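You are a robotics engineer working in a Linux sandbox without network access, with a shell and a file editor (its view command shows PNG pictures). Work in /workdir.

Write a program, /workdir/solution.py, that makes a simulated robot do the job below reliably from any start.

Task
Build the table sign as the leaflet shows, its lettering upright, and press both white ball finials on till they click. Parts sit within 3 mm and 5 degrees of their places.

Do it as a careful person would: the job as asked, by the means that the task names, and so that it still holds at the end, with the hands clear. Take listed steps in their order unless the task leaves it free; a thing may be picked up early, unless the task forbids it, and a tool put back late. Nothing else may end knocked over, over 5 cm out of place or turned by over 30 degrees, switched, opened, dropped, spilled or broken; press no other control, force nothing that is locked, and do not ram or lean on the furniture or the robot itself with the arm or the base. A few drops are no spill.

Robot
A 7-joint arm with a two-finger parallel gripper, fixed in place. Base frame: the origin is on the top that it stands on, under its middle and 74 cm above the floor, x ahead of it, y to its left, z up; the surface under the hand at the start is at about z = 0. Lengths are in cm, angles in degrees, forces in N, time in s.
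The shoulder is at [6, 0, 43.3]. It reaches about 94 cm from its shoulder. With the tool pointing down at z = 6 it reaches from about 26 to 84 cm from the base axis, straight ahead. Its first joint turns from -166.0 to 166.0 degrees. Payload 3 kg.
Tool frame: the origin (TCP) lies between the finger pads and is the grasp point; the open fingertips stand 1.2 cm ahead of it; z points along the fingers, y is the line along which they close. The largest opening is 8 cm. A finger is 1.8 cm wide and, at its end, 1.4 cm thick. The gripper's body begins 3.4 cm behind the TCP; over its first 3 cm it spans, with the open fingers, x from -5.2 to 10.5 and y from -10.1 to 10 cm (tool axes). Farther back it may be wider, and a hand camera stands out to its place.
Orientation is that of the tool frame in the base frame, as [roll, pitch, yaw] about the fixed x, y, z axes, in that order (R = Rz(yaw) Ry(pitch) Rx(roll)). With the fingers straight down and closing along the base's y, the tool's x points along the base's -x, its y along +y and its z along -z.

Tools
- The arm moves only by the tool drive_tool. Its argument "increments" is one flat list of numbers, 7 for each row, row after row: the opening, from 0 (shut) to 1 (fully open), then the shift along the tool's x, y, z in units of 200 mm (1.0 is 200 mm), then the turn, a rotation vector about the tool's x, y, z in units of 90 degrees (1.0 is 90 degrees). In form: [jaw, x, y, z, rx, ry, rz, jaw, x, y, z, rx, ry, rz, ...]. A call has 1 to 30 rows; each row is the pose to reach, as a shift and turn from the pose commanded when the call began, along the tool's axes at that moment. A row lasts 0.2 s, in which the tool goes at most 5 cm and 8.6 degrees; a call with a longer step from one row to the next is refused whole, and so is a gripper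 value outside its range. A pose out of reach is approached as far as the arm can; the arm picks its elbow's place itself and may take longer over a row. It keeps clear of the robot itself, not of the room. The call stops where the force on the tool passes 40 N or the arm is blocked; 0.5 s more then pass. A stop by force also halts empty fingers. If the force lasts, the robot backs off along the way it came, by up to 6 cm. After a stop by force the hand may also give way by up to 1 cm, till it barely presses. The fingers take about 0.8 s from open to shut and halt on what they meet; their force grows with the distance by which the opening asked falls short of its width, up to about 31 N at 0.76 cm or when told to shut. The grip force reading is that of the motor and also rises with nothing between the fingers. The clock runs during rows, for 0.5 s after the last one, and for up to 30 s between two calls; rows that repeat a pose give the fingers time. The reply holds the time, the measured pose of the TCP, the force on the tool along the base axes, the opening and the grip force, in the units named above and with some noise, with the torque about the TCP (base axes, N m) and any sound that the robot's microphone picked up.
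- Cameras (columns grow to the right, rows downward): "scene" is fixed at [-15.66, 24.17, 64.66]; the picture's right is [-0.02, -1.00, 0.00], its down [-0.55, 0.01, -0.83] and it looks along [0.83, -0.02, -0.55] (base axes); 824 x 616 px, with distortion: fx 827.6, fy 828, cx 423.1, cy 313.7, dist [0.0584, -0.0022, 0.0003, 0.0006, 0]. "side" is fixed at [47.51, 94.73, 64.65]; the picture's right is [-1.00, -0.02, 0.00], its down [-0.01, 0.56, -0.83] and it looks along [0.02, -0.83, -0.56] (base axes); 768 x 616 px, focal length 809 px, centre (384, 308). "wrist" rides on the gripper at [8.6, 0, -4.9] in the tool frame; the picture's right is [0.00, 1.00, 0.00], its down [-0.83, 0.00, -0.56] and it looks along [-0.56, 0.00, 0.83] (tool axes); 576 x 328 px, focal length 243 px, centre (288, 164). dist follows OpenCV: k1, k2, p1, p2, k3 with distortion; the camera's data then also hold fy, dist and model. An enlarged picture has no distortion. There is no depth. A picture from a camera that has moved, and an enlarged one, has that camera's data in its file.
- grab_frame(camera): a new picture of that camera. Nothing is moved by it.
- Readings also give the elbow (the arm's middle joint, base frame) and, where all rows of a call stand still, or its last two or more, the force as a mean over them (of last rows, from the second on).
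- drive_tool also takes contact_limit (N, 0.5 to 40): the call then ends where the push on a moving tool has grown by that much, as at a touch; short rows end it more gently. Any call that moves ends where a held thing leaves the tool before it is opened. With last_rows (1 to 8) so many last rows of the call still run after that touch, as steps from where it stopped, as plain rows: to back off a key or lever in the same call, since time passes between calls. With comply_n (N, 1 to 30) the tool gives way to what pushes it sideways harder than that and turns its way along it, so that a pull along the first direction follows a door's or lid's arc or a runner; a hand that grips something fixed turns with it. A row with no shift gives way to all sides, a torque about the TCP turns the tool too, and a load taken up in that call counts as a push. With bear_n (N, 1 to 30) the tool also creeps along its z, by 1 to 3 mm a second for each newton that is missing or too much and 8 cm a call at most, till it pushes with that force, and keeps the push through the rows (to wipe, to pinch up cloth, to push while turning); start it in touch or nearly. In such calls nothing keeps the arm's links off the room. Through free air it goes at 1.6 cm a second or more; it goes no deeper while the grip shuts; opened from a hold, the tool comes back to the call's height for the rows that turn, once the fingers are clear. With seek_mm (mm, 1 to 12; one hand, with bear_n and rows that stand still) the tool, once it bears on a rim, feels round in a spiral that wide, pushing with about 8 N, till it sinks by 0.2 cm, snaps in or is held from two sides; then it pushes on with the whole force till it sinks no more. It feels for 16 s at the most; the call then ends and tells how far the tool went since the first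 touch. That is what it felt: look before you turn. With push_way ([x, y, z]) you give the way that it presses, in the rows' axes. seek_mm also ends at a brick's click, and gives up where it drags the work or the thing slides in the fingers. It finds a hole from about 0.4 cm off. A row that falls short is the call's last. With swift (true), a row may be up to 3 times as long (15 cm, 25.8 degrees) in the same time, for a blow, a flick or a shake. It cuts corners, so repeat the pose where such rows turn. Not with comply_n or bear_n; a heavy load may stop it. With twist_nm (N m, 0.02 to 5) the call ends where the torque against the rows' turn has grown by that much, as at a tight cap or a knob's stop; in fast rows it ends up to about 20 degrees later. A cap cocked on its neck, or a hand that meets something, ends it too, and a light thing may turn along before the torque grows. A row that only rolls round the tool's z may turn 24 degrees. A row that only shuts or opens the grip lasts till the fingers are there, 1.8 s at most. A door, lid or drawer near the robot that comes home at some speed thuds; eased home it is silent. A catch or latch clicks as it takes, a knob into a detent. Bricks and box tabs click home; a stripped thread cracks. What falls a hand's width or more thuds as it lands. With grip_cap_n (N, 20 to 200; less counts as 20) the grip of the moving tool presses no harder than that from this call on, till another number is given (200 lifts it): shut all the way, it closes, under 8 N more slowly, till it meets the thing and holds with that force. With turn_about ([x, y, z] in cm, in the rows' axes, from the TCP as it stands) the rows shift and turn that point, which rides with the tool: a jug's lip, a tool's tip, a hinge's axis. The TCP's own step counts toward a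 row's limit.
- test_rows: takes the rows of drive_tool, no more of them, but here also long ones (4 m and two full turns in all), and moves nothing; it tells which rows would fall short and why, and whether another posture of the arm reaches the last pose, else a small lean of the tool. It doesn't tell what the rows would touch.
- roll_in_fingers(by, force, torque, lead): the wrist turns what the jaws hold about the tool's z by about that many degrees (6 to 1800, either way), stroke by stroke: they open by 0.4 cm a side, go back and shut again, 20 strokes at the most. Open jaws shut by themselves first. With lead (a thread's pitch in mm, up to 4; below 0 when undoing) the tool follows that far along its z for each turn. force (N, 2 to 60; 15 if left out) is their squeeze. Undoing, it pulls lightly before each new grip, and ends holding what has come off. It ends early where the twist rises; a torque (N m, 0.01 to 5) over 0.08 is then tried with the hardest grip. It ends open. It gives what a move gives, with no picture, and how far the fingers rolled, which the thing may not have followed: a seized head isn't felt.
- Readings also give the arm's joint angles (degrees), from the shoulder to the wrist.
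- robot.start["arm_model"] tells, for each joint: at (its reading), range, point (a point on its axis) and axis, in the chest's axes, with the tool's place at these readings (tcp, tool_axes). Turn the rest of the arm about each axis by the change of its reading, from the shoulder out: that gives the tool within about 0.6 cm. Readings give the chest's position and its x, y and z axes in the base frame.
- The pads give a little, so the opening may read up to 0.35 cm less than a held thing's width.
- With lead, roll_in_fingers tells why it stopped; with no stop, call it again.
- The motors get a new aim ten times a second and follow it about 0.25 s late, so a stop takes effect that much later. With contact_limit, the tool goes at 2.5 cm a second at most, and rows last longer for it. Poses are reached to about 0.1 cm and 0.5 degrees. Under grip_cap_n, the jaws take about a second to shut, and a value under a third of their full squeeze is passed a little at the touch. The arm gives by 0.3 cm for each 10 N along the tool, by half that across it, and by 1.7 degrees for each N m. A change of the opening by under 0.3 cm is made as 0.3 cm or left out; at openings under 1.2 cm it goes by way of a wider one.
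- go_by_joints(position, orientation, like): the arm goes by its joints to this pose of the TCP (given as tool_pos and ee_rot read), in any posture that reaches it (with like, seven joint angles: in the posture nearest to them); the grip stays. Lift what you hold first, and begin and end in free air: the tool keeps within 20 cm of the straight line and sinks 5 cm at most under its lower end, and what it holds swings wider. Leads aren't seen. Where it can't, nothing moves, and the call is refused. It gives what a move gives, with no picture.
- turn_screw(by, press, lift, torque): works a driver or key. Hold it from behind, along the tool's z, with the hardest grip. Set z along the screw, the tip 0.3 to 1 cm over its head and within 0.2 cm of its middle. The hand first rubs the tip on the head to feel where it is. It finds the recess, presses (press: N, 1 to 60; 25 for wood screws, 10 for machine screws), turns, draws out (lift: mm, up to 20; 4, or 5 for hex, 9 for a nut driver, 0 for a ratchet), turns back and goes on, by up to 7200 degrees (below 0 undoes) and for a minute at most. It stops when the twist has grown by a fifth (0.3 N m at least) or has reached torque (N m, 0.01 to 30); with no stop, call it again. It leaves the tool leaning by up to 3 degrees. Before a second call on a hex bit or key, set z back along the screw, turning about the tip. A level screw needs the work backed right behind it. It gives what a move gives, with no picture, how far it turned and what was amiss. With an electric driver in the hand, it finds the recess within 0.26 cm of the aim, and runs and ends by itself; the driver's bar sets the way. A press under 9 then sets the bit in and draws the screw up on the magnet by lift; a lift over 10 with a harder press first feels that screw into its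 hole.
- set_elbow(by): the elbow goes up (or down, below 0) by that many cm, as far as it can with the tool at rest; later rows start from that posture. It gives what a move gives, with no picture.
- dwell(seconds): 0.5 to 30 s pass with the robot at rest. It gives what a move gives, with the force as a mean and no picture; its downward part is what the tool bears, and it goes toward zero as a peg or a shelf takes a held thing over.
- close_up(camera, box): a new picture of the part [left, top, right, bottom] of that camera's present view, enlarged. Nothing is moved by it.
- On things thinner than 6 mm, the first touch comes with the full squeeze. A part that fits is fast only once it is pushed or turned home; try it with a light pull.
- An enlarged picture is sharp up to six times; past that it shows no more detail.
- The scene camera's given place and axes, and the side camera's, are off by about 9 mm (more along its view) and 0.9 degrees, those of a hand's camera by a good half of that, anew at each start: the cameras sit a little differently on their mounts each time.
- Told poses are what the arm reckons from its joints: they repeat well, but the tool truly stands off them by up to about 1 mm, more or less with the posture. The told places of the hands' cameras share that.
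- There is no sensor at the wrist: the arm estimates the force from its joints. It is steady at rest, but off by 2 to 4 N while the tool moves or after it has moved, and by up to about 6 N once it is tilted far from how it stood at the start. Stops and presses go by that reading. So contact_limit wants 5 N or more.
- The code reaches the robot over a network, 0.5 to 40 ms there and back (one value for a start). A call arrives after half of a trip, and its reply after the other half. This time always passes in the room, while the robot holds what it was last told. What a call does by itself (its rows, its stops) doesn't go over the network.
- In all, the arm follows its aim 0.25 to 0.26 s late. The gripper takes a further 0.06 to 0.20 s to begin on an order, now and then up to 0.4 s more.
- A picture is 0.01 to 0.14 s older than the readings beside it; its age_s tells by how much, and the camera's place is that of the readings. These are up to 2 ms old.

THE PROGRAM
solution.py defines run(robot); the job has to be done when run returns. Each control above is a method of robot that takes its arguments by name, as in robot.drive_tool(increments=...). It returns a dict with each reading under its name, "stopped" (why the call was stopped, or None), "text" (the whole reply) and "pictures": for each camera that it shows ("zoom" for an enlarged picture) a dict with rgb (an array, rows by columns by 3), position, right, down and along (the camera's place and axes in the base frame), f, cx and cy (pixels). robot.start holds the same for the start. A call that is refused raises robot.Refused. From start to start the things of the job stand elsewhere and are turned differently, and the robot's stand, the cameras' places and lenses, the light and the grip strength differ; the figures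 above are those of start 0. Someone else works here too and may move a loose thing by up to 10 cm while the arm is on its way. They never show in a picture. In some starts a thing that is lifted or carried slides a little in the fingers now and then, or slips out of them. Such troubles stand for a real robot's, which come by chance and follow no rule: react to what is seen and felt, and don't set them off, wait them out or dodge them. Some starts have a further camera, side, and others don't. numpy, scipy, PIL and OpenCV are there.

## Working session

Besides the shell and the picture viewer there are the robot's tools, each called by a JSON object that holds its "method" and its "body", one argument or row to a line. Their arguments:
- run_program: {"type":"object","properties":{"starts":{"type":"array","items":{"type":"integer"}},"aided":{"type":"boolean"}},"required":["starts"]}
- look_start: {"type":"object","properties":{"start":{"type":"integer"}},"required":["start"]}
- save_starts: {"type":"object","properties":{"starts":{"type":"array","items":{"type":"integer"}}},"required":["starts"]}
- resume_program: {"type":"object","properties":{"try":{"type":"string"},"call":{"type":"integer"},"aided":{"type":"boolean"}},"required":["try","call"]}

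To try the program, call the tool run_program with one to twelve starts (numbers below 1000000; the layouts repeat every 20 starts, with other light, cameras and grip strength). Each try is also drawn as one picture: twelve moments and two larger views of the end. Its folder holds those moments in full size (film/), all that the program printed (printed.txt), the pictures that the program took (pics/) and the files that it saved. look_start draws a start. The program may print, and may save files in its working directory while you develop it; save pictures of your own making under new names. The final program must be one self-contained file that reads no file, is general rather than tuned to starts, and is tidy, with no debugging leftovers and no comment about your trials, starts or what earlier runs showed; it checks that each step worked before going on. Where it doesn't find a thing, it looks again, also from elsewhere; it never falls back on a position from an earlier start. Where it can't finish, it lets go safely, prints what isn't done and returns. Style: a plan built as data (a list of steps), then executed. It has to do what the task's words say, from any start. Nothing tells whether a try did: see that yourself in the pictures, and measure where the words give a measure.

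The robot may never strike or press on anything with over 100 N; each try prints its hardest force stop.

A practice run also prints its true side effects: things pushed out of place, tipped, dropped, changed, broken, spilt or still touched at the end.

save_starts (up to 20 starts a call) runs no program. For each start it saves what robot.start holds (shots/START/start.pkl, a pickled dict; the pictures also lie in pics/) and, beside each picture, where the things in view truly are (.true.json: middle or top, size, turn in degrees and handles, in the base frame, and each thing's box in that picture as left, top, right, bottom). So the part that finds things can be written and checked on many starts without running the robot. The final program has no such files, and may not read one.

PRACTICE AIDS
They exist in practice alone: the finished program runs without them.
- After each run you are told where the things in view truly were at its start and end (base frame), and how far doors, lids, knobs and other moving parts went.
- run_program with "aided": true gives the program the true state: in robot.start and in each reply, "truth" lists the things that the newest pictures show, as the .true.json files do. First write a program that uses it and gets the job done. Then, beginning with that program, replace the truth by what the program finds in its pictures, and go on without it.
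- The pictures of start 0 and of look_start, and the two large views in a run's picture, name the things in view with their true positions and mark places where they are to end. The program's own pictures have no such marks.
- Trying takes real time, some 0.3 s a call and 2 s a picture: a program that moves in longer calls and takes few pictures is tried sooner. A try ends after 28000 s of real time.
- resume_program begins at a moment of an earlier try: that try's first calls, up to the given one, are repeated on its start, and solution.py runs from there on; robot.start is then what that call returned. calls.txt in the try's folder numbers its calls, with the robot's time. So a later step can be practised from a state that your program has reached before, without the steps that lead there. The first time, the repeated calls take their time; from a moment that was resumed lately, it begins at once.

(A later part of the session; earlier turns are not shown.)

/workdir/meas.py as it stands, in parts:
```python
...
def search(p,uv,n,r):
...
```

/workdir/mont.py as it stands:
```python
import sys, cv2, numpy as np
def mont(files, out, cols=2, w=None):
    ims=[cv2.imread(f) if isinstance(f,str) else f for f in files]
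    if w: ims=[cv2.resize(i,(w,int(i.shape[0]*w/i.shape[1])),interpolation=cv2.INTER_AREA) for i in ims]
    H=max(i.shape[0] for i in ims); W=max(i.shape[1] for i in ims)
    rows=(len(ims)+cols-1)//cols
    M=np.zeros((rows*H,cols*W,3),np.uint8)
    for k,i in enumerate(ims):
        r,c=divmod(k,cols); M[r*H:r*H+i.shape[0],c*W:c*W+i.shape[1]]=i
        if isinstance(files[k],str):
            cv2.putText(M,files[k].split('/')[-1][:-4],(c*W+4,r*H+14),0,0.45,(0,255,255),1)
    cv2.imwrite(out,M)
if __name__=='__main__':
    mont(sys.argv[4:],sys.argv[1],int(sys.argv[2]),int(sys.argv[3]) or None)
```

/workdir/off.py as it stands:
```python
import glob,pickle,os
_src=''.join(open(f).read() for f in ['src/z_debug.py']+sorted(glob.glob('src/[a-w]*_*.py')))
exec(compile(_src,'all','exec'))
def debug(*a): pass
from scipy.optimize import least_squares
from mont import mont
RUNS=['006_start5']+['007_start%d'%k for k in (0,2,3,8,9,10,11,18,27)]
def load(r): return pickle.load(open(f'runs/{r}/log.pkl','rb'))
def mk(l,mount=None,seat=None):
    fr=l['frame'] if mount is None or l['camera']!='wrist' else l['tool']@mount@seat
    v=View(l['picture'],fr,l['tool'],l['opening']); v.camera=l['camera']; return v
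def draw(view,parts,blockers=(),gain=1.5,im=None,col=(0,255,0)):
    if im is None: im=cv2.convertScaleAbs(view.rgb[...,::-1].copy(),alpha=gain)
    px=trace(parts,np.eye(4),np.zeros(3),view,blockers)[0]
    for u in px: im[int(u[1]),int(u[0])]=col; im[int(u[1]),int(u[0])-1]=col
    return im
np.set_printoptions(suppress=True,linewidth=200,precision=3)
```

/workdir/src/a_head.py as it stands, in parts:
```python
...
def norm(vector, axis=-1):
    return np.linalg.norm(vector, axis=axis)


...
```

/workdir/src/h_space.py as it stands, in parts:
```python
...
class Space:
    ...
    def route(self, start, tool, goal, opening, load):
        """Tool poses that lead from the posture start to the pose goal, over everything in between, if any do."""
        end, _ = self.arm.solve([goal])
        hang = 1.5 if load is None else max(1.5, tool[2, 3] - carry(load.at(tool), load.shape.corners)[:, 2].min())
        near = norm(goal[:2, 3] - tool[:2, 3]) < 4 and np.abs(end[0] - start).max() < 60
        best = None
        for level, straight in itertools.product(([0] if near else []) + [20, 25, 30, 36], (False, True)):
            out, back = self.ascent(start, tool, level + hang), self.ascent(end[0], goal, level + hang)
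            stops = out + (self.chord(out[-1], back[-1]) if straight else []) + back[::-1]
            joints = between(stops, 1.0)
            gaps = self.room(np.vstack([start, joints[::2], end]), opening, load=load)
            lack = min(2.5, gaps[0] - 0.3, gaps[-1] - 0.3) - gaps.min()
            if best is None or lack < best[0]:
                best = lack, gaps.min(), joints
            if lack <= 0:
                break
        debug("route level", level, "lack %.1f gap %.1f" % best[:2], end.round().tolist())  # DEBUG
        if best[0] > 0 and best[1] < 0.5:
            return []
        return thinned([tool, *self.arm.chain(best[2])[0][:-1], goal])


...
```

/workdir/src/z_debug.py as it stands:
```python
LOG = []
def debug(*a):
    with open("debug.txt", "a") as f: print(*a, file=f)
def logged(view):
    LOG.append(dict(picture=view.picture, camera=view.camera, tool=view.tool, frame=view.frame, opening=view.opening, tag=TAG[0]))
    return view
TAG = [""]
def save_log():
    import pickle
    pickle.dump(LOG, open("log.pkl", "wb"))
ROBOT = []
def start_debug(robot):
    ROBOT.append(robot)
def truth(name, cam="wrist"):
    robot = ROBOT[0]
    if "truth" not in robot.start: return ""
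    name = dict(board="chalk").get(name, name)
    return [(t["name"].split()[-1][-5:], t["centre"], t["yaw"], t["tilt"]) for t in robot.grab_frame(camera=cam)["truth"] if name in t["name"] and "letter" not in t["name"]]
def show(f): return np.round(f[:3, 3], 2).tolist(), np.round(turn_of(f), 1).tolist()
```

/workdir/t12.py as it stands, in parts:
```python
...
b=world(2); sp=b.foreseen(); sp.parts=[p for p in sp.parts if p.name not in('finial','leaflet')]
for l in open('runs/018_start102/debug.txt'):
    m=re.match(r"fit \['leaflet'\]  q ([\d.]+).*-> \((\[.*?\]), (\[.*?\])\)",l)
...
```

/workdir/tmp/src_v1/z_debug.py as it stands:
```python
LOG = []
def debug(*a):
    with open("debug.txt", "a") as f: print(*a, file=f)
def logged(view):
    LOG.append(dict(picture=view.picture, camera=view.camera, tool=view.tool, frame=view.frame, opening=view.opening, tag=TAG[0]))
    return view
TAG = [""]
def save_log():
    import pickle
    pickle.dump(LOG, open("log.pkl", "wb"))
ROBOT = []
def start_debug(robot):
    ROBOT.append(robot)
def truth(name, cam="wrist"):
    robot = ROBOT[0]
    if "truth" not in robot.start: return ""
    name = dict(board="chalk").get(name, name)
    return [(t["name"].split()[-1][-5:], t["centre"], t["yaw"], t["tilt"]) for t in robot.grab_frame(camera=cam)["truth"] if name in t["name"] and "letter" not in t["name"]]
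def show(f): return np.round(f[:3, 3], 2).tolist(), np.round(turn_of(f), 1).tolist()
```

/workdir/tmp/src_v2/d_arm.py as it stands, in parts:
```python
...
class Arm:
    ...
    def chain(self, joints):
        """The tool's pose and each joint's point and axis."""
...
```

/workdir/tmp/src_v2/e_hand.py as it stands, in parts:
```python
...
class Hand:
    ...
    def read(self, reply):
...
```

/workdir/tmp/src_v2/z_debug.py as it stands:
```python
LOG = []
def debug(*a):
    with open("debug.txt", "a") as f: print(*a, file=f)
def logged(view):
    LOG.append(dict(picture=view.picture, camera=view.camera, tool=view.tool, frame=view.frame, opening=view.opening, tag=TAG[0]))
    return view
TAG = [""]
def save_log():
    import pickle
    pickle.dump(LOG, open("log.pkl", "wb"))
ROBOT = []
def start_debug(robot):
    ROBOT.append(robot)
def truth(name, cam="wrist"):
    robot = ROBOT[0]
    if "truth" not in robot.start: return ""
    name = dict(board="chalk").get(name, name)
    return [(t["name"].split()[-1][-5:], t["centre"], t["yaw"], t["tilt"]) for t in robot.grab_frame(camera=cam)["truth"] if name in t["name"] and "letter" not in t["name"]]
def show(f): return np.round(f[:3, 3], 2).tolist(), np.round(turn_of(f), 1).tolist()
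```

```bash
cd /workdir; cat > st2.py <<'E'
exec(open('off.py').read())
import re
arm=Arm(pickle.load(open('shots/0/start.pkl','rb')))
rows=[]
for d in sorted(glob.glob('runs/01[2-8]_start*')):
    ls=open(d+'/debug.txt').read().split('\n'); prev=None
    for i,l in enumerate(ls):
        m=re.search(r' q (\[.*?\])',l)
        if l.startswith('   t') and m: prev=eval(m[1])
        if l.startswith('route level'):
            plan=np.array(eval(l[l.index('[['):]))[0]; act=None
            for k in ls[i+1:i+5]:
                m=re.search(r' q (\[.*?\])',k)
                if k.startswith('   t') and m: act=np.array(eval(m[1]),float)
                else: break
            if act is None: continue
            t,p,_=arm.chain(np.array([plan,act,prev],float))
            if norm(t[0,:3,3]-t[1,:3,3])>3: continue
            rows.append((d[5:].replace('start',''),norm(p[0,3]-p[1,3]),plan,act,np.array(prev)))
print(len(rows),np.percentile([r[1] for r in rows],(50,90,97,99)))
seen=set()
for r in sorted(rows,key=lambda r:-r[1]):
    key=tuple(r[2]//8)
    if r[1]>13 and key not in seen and len(seen)<26: seen.add(key); print(r[0],'%.0f'%r[1],'plan',r[2].astype(int),'act',r[3].astype(int),'from',r[4])
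P=np.array([r[2] for r in rows]); D=np.array([r[1] for r in rows])
for nm,v,edges in (('q7 spare',np.minimum(P[:,6]+209,119-P[:,6]),(0,10,15,20,25,35,50,200)),('q4',P[:,3],(0,50,150,155,160,163,166,175)),('q6',P[:,5],(0,10,13,16,20,30,200))):
    print(nm,[('%d-%d'%(a,b),int(((v>=a)&(v<b)).sum()),int((D[(v>=a)&(v<b)]>13).sum())) for a,b in zip(edges,edges[1:])])
E
python3 st2.py
```

```text
1403 [ 1.758  5.736 10.694 17.62 ]
016_14 32 plan [-22 -30   0 148   0  72   0] act [ 50 -65 -58 144 -43  93  42] from [121 -31  -8 148  -4  72   4]
017_3 28 plan [  58  -24    0  164   -3   46 -200] act [ 121  -56  -68  160  -56   71 -160] from [ 94 -28 -23 147  12  65  70]
017_3 27 plan [  25  -18    0  159    1   45 -176] act [  94  -52  -73  155  -53   67 -135] from [ 91 -27 -20 147  13  65  68]
018_108 27 plan [  45   28   -3  149  -57   10 -200] act [ 156  -57 -122  145  -96   56 -186] from [  72   -3  -21  149    0   27 -190]
017_3 25 plan [  36  -18    0  159   -1   45 -184] act [ 103  -48  -71  155  -50   64 -147] from [ 89 -27 -19 147  14  66  68]
015_6 21 plan [  24  -31    0  170   -2   48 -194] act [  73  -49  -56  166  -46   63 -161] from [ 63 -38 -11 154 -25  78 -46]
017_3 21 plan [  65   49    5  106   68   95 -156] act [  20   71   52  111   30   66 -136] from [70 63 -8 70 10 47 57]
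017_3 19 plan [  -8  -32    0  170    4   47 -151] act [  36  -46  -53  168  -39   57 -120] from [ 66 -23   2 142   1  70   0]
017_3 18 plan [   4  -26    0  165    3   46 -159] act [  53  -40  -56  163  -38   55 -128] from [ 72 -29  -6 148 -22  74 -50]
016_6 18 plan [  64   13    0  127   -4   35 -153] act [  -4   37   70  123  -52   49 -122] from [ 26   7  49 138   1  37  94]
018_113 16 plan [  74   21    0  127    1   33 -188] act [  18   37   56  124  -46   44 -157] from [ 62  59  17  87 -24  38   1]
018_115 15 plan [  64   40    0  120    6   30 -167] act [  23   50   38  117  -45   40 -133] from [ 44  17  45 140 -41  35 -54]
016_14 15 plan [  11  -32    0  171    7   45 -133] act [  47  -41  -44  169  -29   50 -108] from [ 109  -11  -54  147  -13   47 -174]
017_3 14 plan [  -8  -33    0  171    4   47 -151] act [  28  -41  -43  169  -30   53 -126] from [  90  -28  -35  163  -24   50 -184]
018_108 14 plan [ -26   26   -1  150  -63   21 -190] act [ 106  -37 -138  148  -83   44 -180] from [-14 -17 -21 169 -61  16 -98]
017_3 14 plan [-32 -30   0 148   0  72   0] act [ 11 -39 -39 147 -21  76  20] from [ 67 -23   2 142   1  71  -1]
013_16 14 plan [ 67  31   0 110 -13  33  56] act [110  42 -45 109  34  37  26] from [  89   41    3  120    8   28 -156]
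018_114 13 plan [ 93  -5   0 146  -9  40 100] act [ 16 -24  79 146  26  43  74] from [ 39 -25  42 162  33  36 -48]
014_14 13 plan [  99   40    0  122    0   19 -171] act [  63   47   32  118  -51   29 -137] from [ 82  43  17 115 -36  35 -24]
q7 spare [('0-10', 11, 2), ('10-15', 16, 2), ('15-20', 24, 3), ('20-25', 30, 1), ('25-35', 67, 4), ('35-50', 127, 2), ('50-200', 1128, 17)]
q4 [('0-50', 1, 0), ('50-150', 1154, 16), ('150-155', 60, 1), ('155-160', 47, 4), ('160-163', 47, 0), ('163-166', 28, 3), ('166-175', 66, 7)]
q6 [('0-10', 17, 0), ('10-13', 17, 3), ('13-16', 16, 0), ('16-20', 22, 1), ('20-30', 101, 1), ('30-200', 1230, 26)]
```

```bash
cd /workdir && ./build.sh && wc -l src/*.py && ls && cat src/a_head.py src/b_shape.py src/c_kit.py src/d_arm.py
```

```text
   82 src/a_head.py
   86 src/b_shape.py
  109 src/c_kit.py
   86 src/d_arm.py
   70 src/e_hand.py
  217 src/f_vision.py
   96 src/fa_spot.py
   43 src/g_eyes.py
  135 src/h_space.py
  316 src/i_scout.py
  437 src/j_build.py
   19 src/z_debug.py
 1696 total
__pycache__
acc.py
acc2.py
build.sh
chk.py
dbg.sh
e1.py
ev.py
fb.py
fb2.py
fb3.py
fb4.py
fm.py
fm2.py
fm3.py
m1.py
m2.py
m3.py
m4.py
meas.py
mont.py
off.py
pf.py
pics
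runs
s10.py
s11.py
s12.py
s13.py
s14.py
s15.py
s16.py
s17.py
s2.py
s3.py
s4.py
s5.py
s6.py
s7.py
s8.py
s9.py
sh.sh
shots
solution.py
src
st1.py
st2.py
start0
sub.py
t1.py
t10.py
t11.py
t12.py
t2.py
t3.py
t4.py
t5.py
t6.py
t7.py
t8.py
t9.py
tmp
x1.py
x2.py
x3.py
x4.py
x5.py
x6.py
x7.py
x8.py
xlib.py
"""Build the table sign: two posts into the foot, the board into their grooves, a finial on each post.

Lengths are in cm, angles in degrees, forces in N. A pose is a 4 x 4 matrix in the base frame.
"""
import copy
import functools
import itertools
from collections import namedtuple

import cv2
import numpy as np
from scipy.spatial import ConvexHull
from scipy.spatial.transform import Rotation


class Trouble(Exception):
    """A step did not work; the message says what was seen or felt."""


# ---------------------------------------------------------------- poses

UP = np.array([0.0, 0.0, 1.0])


def pose(position=(0, 0, 0), turn=(0, 0, 0)):
    """A pose from a position and a rotation vector."""
    result = np.eye(4)
    result[:3, :3] = cv2.Rodrigues(np.radians(np.asarray(turn, float)))[0]
    result[:3, 3] = position
    return result


def flat(x, y, z=0.0, yaw=0.0):
    return pose((x, y, z), (0, 0, yaw))


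def inverse(frame):
    result = np.eye(4)
    result[:3, :3] = frame[:3, :3].T
    result[:3, 3] = -frame[:3, :3].T @ frame[:3, 3]
    return result


def carry(frame, points):
    return np.asarray(points, float) @ frame[:3, :3].T + frame[:3, 3]


def shifted(frame, by):
    return pose(by) @ frame


def raised(frame, by):
    return shifted(frame, UP * by)


def turn_of(frame):
    return Rotation.from_matrix(frame[:3, :3]).as_rotvec(degrees=True)


def heading(vector):
    return np.degrees(np.arctan2(vector[1], vector[0]))


def lean_of(frame):
    return np.degrees(np.arccos(np.clip(frame[2, 2], -1, 1)))


def levelled(frame):
    return flat(*frame[:3, 3], heading(frame[:3, 0]))


def wrap(angle):
    return (angle + 180) % 360 - 180


def norm(vector, axis=-1):
    return np.linalg.norm(vector, axis=axis)


def unit(vector):
    vector = np.asarray(vector, float)
    return vector / np.maximum(norm(vector)[..., None], 1e-9)


# ---------------------------------------------------------------- shapes

def box(xs, ys, zs):
    return np.array(list(itertools.product(xs, ys, zs)), float)


def prism(outline, zs):
    return np.array([(x, y, z) for x, y in outline for z in zs], float)


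def rounded(length, width, radius):
    angles = np.radians(np.arange(4)[:, None] * 90 + np.linspace(0, 90, 4)).ravel()
    corners = np.repeat([(1, 1), (-1, 1), (-1, -1), (1, -1)], 4, 0) * (length / 2 - radius, width / 2 - radius)
    return corners + radius * np.c_[np.cos(angles), np.sin(angles)]


def lathe(profile, x=0.0):
    angles = np.radians(np.arange(0, 360, 15))
    return np.array([(x + r * np.cos(a), r * np.sin(a), z) for r, z in profile for a in angles])


def rim(x, length, width, z):
    """The edges of a rectangular opening in a top face."""
    corners = np.array([(1, 1, 0), (-1, 1, 0), (-1, -1, 0), (1, -1, 0)]) * (length / 2, width / 2, 0) + (x, 0, z)
    return [(a, b, UP, UP, True) for a, b in zip(corners, np.roll(corners, -1, 0))]


def solid_edges(corners):
    """The edges of a convex solid: both ends, the normals of both faces, and whether it is a crease."""
    hull = ConvexHull(corners)
    edges = []
    for face, others in enumerate(hull.neighbors):
        for k, other in enumerate(others):
            one, two = hull.equations[face, :3], hull.equations[other, :3]
            if other > face and one @ two < 0.9999:
                a, b = corners[np.delete(hull.simplices[face], k)]
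                edges.append((a, b, one, two, one @ two < 0.5))
    return edges


COMPASS = unit([way for way in itertools.product(range(-2, 3), repeat=3) if max(map(abs, way)) == 2])


class Shape:
    """Convex solids that block sight and the hand, and points on the edges that a camera can see."""

    def __init__(self, solids, edges=None, spacing=0.25):
        self.solids = solids
        self.planes = [np.unique(ConvexHull(s).equations.round(4), axis=0) for s in solids]
        self.bounds = [np.vstack([p, np.c_[COMPASS, -(s @ COMPASS.T).max(0)]]) for p, s in zip(self.planes, solids)]
        self.corners = np.vstack(solids)
        self.middle = (self.corners.min(0) + self.corners.max(0)) / 2
        self.radius = norm(self.corners - self.middle).max()
        if edges is None:
            edges = [edge for solid in solids for edge in solid_edges(solid)]
        rows = []
        for a, b, one, two, crease in edges:
            count = max(1, round(norm(b - a) / spacing))
            for share in (np.arange(count) + 0.5) / count:
                rows.append(np.r_[a + share * (b - a), unit(b - a), one, two, crease])
        rows = np.array(rows).reshape(-1, 13)
        self.points, self.tangents, self.one, self.two = np.split(rows[:, :12], 4, axis=1)
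        self.crease = rows[:, 12] > 0

    def facing(self, eye):
        sight = unit(eye - self.points)
        one, two = (sight * self.one).sum(1) > 0, (sight * self.two).sum(1) > 0
        return (one != two) | (self.crease & one)

    def hides(self, eye, points, margin):
        """Which points have one of the solids, grown by the margin, between them and the eye."""
        hidden = np.zeros(len(points), bool)
        for planes in self.planes:
            start = points @ planes[:, :3].T + planes[:, 3] - margin
            rate = (eye - points) @ planes[:, :3].T
            cross = -start / np.where(np.abs(rate) < 1e-9, 1e-9, rate)
            enter = np.where(rate <= -1e-9, cross, 0).max(1, initial=0)
            leave = np.where(rate > -1e-9, cross, 1).min(1, initial=1)
            hidden |= enter < leave
        return hidden

    def distance(self, points):
        """A lower bound on how far each point lies outside the shape."""
        return np.min([(points @ p[:, :3].T + p[:, 3]).max(-1) for p in self.bounds], axis=0)


# ---------------------------------------------------------------- the kit's parts

MAX_OPENING = 8.0
FOOT_TOP, SOCKET_X = 3.2, 6.65
TENON, POST_TOP, PEG_X, PEG_TOP = 1.8, 13.6, 0.5, 14.6
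RACK_TOP, RACK_X = 2.55, 3.2
EASEL_TOP, BOARD_IN_EASEL, BOARD_REST, BOARD_THICKNESS = 3.1, 7.2, 6.0, 0.35
BALL_MIDDLE, BALL_TOP = 1.1, 2.2


def slab(length, width, top, corner, openings=()):
    """A block that lies on the table. Shadows blur its lower edges, so only the upper ones count."""
    corners = prism(rounded(length, width, corner), (0, top))
    edges = [edge for edge in solid_edges(corners) if min(edge[0][2], edge[1][2]) > 0]
    return Shape([corners], edges + [edge for opening in openings for edge in rim(*opening, top)], 0.3)


def post_shape():
    """Upright, the origin under the tenon and the groove toward -x."""
    shaft = box((-1.1, 1.1), (-0.9, 0.9), (TENON, POST_TOP))
    tenon = np.vstack([box((-0.7, 0.7), (-0.6, 0.6), (0.12, TENON)), box((-0.58, 0.58), (-0.48, 0.48), (0,))])
    peg = lathe([(0.3, POST_TOP), (0.3, PEG_TOP - 0.2), (0.2, PEG_TOP)], PEG_X)
    edges = [e for e in solid_edges(shaft) if not (e[0][0] < 0 and e[1][0] < 0 and e[0][2] == e[1][2])]
    edges += [e for e in solid_edges(tenon) if min(e[0][2], e[1][2]) < TENON]
    edges += [e for e in solid_edges(peg) if max(e[0][2], e[1][2]) > POST_TOP]
    edges.append((np.array((-0.1, -0.3, POST_TOP)), np.array((-0.1, 0.3, POST_TOP)), UP, UP, True))
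    for z, (y, end) in itertools.product((TENON, POST_TOP), ((-0.9, -0.5), (0.9, 0.5))):
        edges.append((np.array((-1.1, y, z)), np.array((-1.1, end, z)), (-1, 0, 0), UP * np.sign(z - 7), True))
    return Shape([shaft, tenon, peg], edges, 0.12)


def board_shape():
    """Upright in the x-z plane, the origin at its middle."""
    eighth = np.array([(0, 6.48), (0.3, 6.08), (0.5, 5.9), (0.8, 5.68), (1.1, 5.56), (1.4, 5.53), (1.8, 5.55),
                       (2.3, 5.67), (2.8, 5.82), (3.3, 5.94), (3.8, 5.99), (4.2, 5.97), (4.6, 5.85), (5.0, 5.63),
                       (5.33, 5.33)])
    quarter = np.vstack([eighth, eighth[-2:0:-1, ::-1]])
    quarter = np.c_[quarter[:, 0], np.zeros(len(quarter)), quarter[:, 1]]
    outline = np.vstack([carry(pose(turn=(0, angle, 0)), quarter) for angle in (0, 90, 180, 270)])
    across, half = np.array([0.0, 1.0, 0.0]), BOARD_THICKNESS / 2
    normals = unit(np.cross(np.roll(outline, -1, 0) - outline, across))
    edges = []
    for a, b, normal, last in zip(outline, np.roll(outline, -1, 0), normals, np.roll(normals, 1, 0)):
        edges += [(a + half * face, b + half * face, normal, face, True) for face in (across, -across)]
        edges += [(a - half * across, a + half * across, normal, last, normal @ last < 0.5)] * 3
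    core, points = rounded(11, 11, 1.5), [(6.45, 0), (0, 6.45), (-6.45, 0), (0, -6.45)]
    lobes = [rounded(4, 4, 1.9) + (x, z) for x in (-3.93, 3.93) for z in (-3.93, 3.93)]
    return Shape([prism(part, (-half, half))[:, (0, 2, 1)] for part in (core, points, *lobes)], edges, 0.1)


def ball_shape():
    """Upright, the origin in the mouth of its hole. The solid ends above the hole's bevel, which it must not hide."""
    profile = [(0.81, 0), (1.09, 0.4), (1.18, BALL_MIDDLE), (1.09, 1.55), (0.87, 1.9), (0.56, 2.13), (0.15, BALL_TOP)]
    edges = [(a, b, one, two, a[2] == b[2] == 0) for a, b, one, two, _ in solid_edges(lathe(profile))]
    for ring in (lathe([(0.43, 0)]), lathe([(0.32, 0.09)])):
        edges += [(a, b, -UP, -UP, True) for a, b in zip(ring, np.roll(ring, -1, 0))]
    return Shape([lathe([(0.81, 0.09), *profile[1:]])], edges, 0.15)


def leaflet_shape():
    """A card that leans back over a base plate, its print toward -y."""
    front, ridge, back = (-9.65, 0.35), (5.5, 26.45), (9.75, 0.1)
    corners = np.array([(x, y, z) for x in (-21, 21) for y, z in (front, ridge, back)], float)
    pairs = ((0, 3), (1, 4), (2, 5), (0, 1), (3, 4), (0, 2), (3, 5))
    return Shape([corners], [(corners[a], corners[b], UP, UP, True) for a, b in pairs], 0.7)


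def finger_shape(side):
    """One finger in the tool frame, its pad's face at y = 0."""
    pad = box((-0.9, 0.9), (0, side * 1.44), (-0.45, 1.2))
    stem = np.vstack([box((-0.9, 0.9), (side * 0.8, side * 1.6), (-0.45,)), box((-1.05, 1.05), (side * 0.9, side * 3), (-3.4,))])
    return Shape([pad, stem], [])


def finger_lines(side):
    """The edges of a finger that the wrist camera sees."""
    lines = np.array([(0.788, 0.080, 1.105, 0.810, 1.360, 1.103), (0.898, 0.943, -0.417, 0.885, 0.950, 0.763),
                      (0.892, 1.438, -0.417, 0.893, 1.427, 0.763), (0.876, 0.300, -0.475, 0.871, 0.850, -0.478),
                      (-0.869, 0.060, -0.477, -0.876, 0.800, -0.493), (-0.803, 0.809, -0.524, 0.797, 0.806, -0.531),
                      (0.914, 1.588, -0.578, 0.962, 1.997, -1.262), (-0.804, -0.012, -0.492, -0.353, -0.004, -0.492)])
    core = box((-0.1, 0.1), (side * 0.4, side * 0.5), (0.3, 0.4))
    front = (1, 0, 0)
    return Shape([core], [(a, b, front, front, True) for a, b in lines.reshape(-1, 2, 3) * (1, side, 1)], 0.04)


FOOT = slab(20, 8, FOOT_TOP, 0.6, [(-SOCKET_X, 1.44, 1.24), (SOCKET_X, 1.44, 1.24), (0, 2.56, 0.52)])
RACK = slab(13, 6, RACK_TOP, 0.3)
EASEL = slab(15, 4.45, EASEL_TOP, 0.3, [(0, 13.1, 0.44)])
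POST = post_shape()
BOARD = board_shape()
BALL = ball_shape()
LEAFLET = leaflet_shape()
PLINTH = Shape([box((-20, 15.5), (-12, 24), (5.5, 10.5)), box((-12, 15), (-9, 9), (0, 30))], [])
MAST = Shape([prism(rounded(7, 7, 3) + (-15, 18.5), (10, 100))], [])
FINGERS = {side: finger_shape(side) for side in (-1, 1)}
FINGER_LINES = {side: finger_lines(side) for side in (-1, 1)}

POST_HEAD = box((-1.1, 1.1), (-0.9, 0.9), (POST_TOP - 1.5, PEG_TOP))
BOARD_EDGE = np.array([[(6, 0, -3.8), (6, 0, 3.8)], [(6, 0, 3.8), (5.3, 0, 5.3)],
                       [(5.3, 0, 5.3), (3.8, 0, 6)], [(3.8, 0, 6), (1, 0, 5.6)]])

GROUPS = {
    "foot": [("foot", FOOT, np.eye(4))],
    "rack": [("rack", RACK, np.eye(4))] + [("post", POST, flat(x, 0, 0.7)) for x in (-RACK_X, RACK_X)],
    "easel": [("easel", EASEL, np.eye(4)), ("board", BOARD, flat(0, 0, BOARD_IN_EASEL))],
    "finial": [("finial", BALL, np.eye(4))],
}


# ---------------------------------------------------------------- the arm's geometry

ELBOW_SWAY = 0.15
"""How readily the elbow swings aside, against the other joints."""


class Arm:
    """Kinematics of the arm, for many postures at once. Postures are planned with the elbow on top."""

    def __init__(self, start):
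        model = start["arm_model"]
        chest = np.eye(4)
        chest[:3, :3], chest[:3, 3] = np.array(start["chest axes"]).T, start["chest position"]
        self.at = np.array(model["at"], float)
        self.low, self.high = np.array(model["range"], float).T
        self.points = carry(chest, model["point"])
        self.axes = unit(np.array(model["axis"]) @ chest[:3, :3].T)
        self.tool = np.eye(4)
        self.tool[:3, :3] = Rotation.from_matrix(chest[:3, :3] @ np.array(model["tool_axes"]).T).as_matrix()
        self.tool[:3, 3] = carry(chest, model["tcp"])
        self.base = self.points[0] * (1, 1, 0)

    def chain(self, joints):
        """The tool's pose and each joint's point and axis."""
        frame = np.tile(np.eye(4), (len(joints), 1, 1))
        points, axes = np.zeros((2, len(joints), 7, 3))
        for k, angles in enumerate((joints - self.at).T):
            points[:, k] = frame[:, :3, :3] @ self.points[k] + frame[:, :3, 3]
            axes[:, k] = frame[:, :3, :3] @ self.axes[k]
            step = np.tile(np.eye(4), (len(joints), 1, 1))
            step[:, :3, :3] = Rotation.from_rotvec(angles[:, None] * self.axes[k], degrees=True).as_matrix()
            step[:, :3, 3] = self.points[k] - step[:, :3, :3] @ self.points[k]
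            frame = frame @ step
        return frame @ self.tool, points, axes

    def solve(self, goals, seed=None):
        """Joint angles for each goal, and by how much they miss it."""
        goals = np.asarray(goals)
        low, high = self.low + 3, self.high - 3
        low[3], low[5], low[6], high[6] = 38, 8, -720, 720
        if seed is None:
            bearing = heading((goals[:, :3, 3] - self.base).T)
            joints = np.tile([0.0, 15, 0, 120, 0, 50, 0], (len(goals), 1))
            joints[:, 0] = bearing
            joints[:, 6] = wrap(bearing - heading(-goals[:, :3, 0].T))
        else:
            joints = np.broadcast_to(seed, (len(goals), 7)).astype(float)
        for _ in range(20):
            tools, points, axes = self.chain(joints)
            turn = Rotation.from_matrix(goals[:, :3, :3] @ tools[:, :3, :3].transpose(0, 2, 1)).as_rotvec()
            error = np.c_[goals[:, :3, 3] - tools[:, :3, 3], 40 * turn]
            rates = np.concatenate([np.cross(axes, tools[:, None, :3, 3] - points), 40 * axes], axis=2)
            rates[:, 2] *= ELBOW_SWAY
            for _ in range(2):
                square = rates @ rates.transpose(0, 2, 1) + 4 * np.eye(7)
                step = np.degrees(np.linalg.solve(square, rates @ error[..., None])[..., 0])
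                rates[((joints <= low) & (step < 0)) | ((joints >= high) & (step > 0))] = 0
            step[:, 2] *= ELBOW_SWAY
            joints = np.clip(joints + np.clip(step, -20, 20), low, high)
        if seed is None:
            middle = (self.low[6] + self.high[6]) / 2
            joints[:, 6] = middle + wrap(joints[:, 6] - middle)
        return joints, norm(error)

    def strain(self, joints, miss):
        """A cost that grows near joint limits, a stretched elbow and a straight wrist."""
        spare = np.minimum(joints - self.low, self.high - joints)
        spare[:, 3] = np.minimum(2.5 * (self.high[3] - joints[:, 3]), joints[:, 3] - 33)
        spare[:, 5] = np.minimum(spare[:, 5], joints[:, 5])
        cost = (np.maximum(1 - spare / 25, 0) ** 2).sum(1) * 6 + (joints[:, 4] / 90) ** 2
        return cost + np.where((miss > 0.15) | (spare.min(1) < 7), 1000 + miss, 0)


def hand_balls(opening):
    """The hand as balls in the tool frame: x, y, z and radius."""
    half = opening / 2
    balls = [(8.8, 0, -5.7, 2.3), (5.5, 0, -7.5, 1.5), (0, 0, -15, 7.5)]
    balls += [(-3.4, y, z, 2) for y in (-1.2, 1.2) for z in (-5.6, -8)]
    balls += [(x, y, -4.9, 1.5) for x in (-1, 1) for y in np.linspace(-8.8, 8.8, 13)]
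    balls += [(0, y, -7.6, 3.2) for y in np.linspace(-7.2, 7.2, 7)]
    for side in (-1, 1):
        balls += [(x, side * (half + y), z, 0.42) for x in (-0.5, 0.5) for y in (0.4, 1.05) for z in (0.8, 0)]
        balls += [(x, side * (half + y), z, 0.7) for x in (-0.35, 0.35) for y, z in ((1.35, -1.2), (1.7, -2.4), (2.3, -2.8))]
    return np.array(balls)
```

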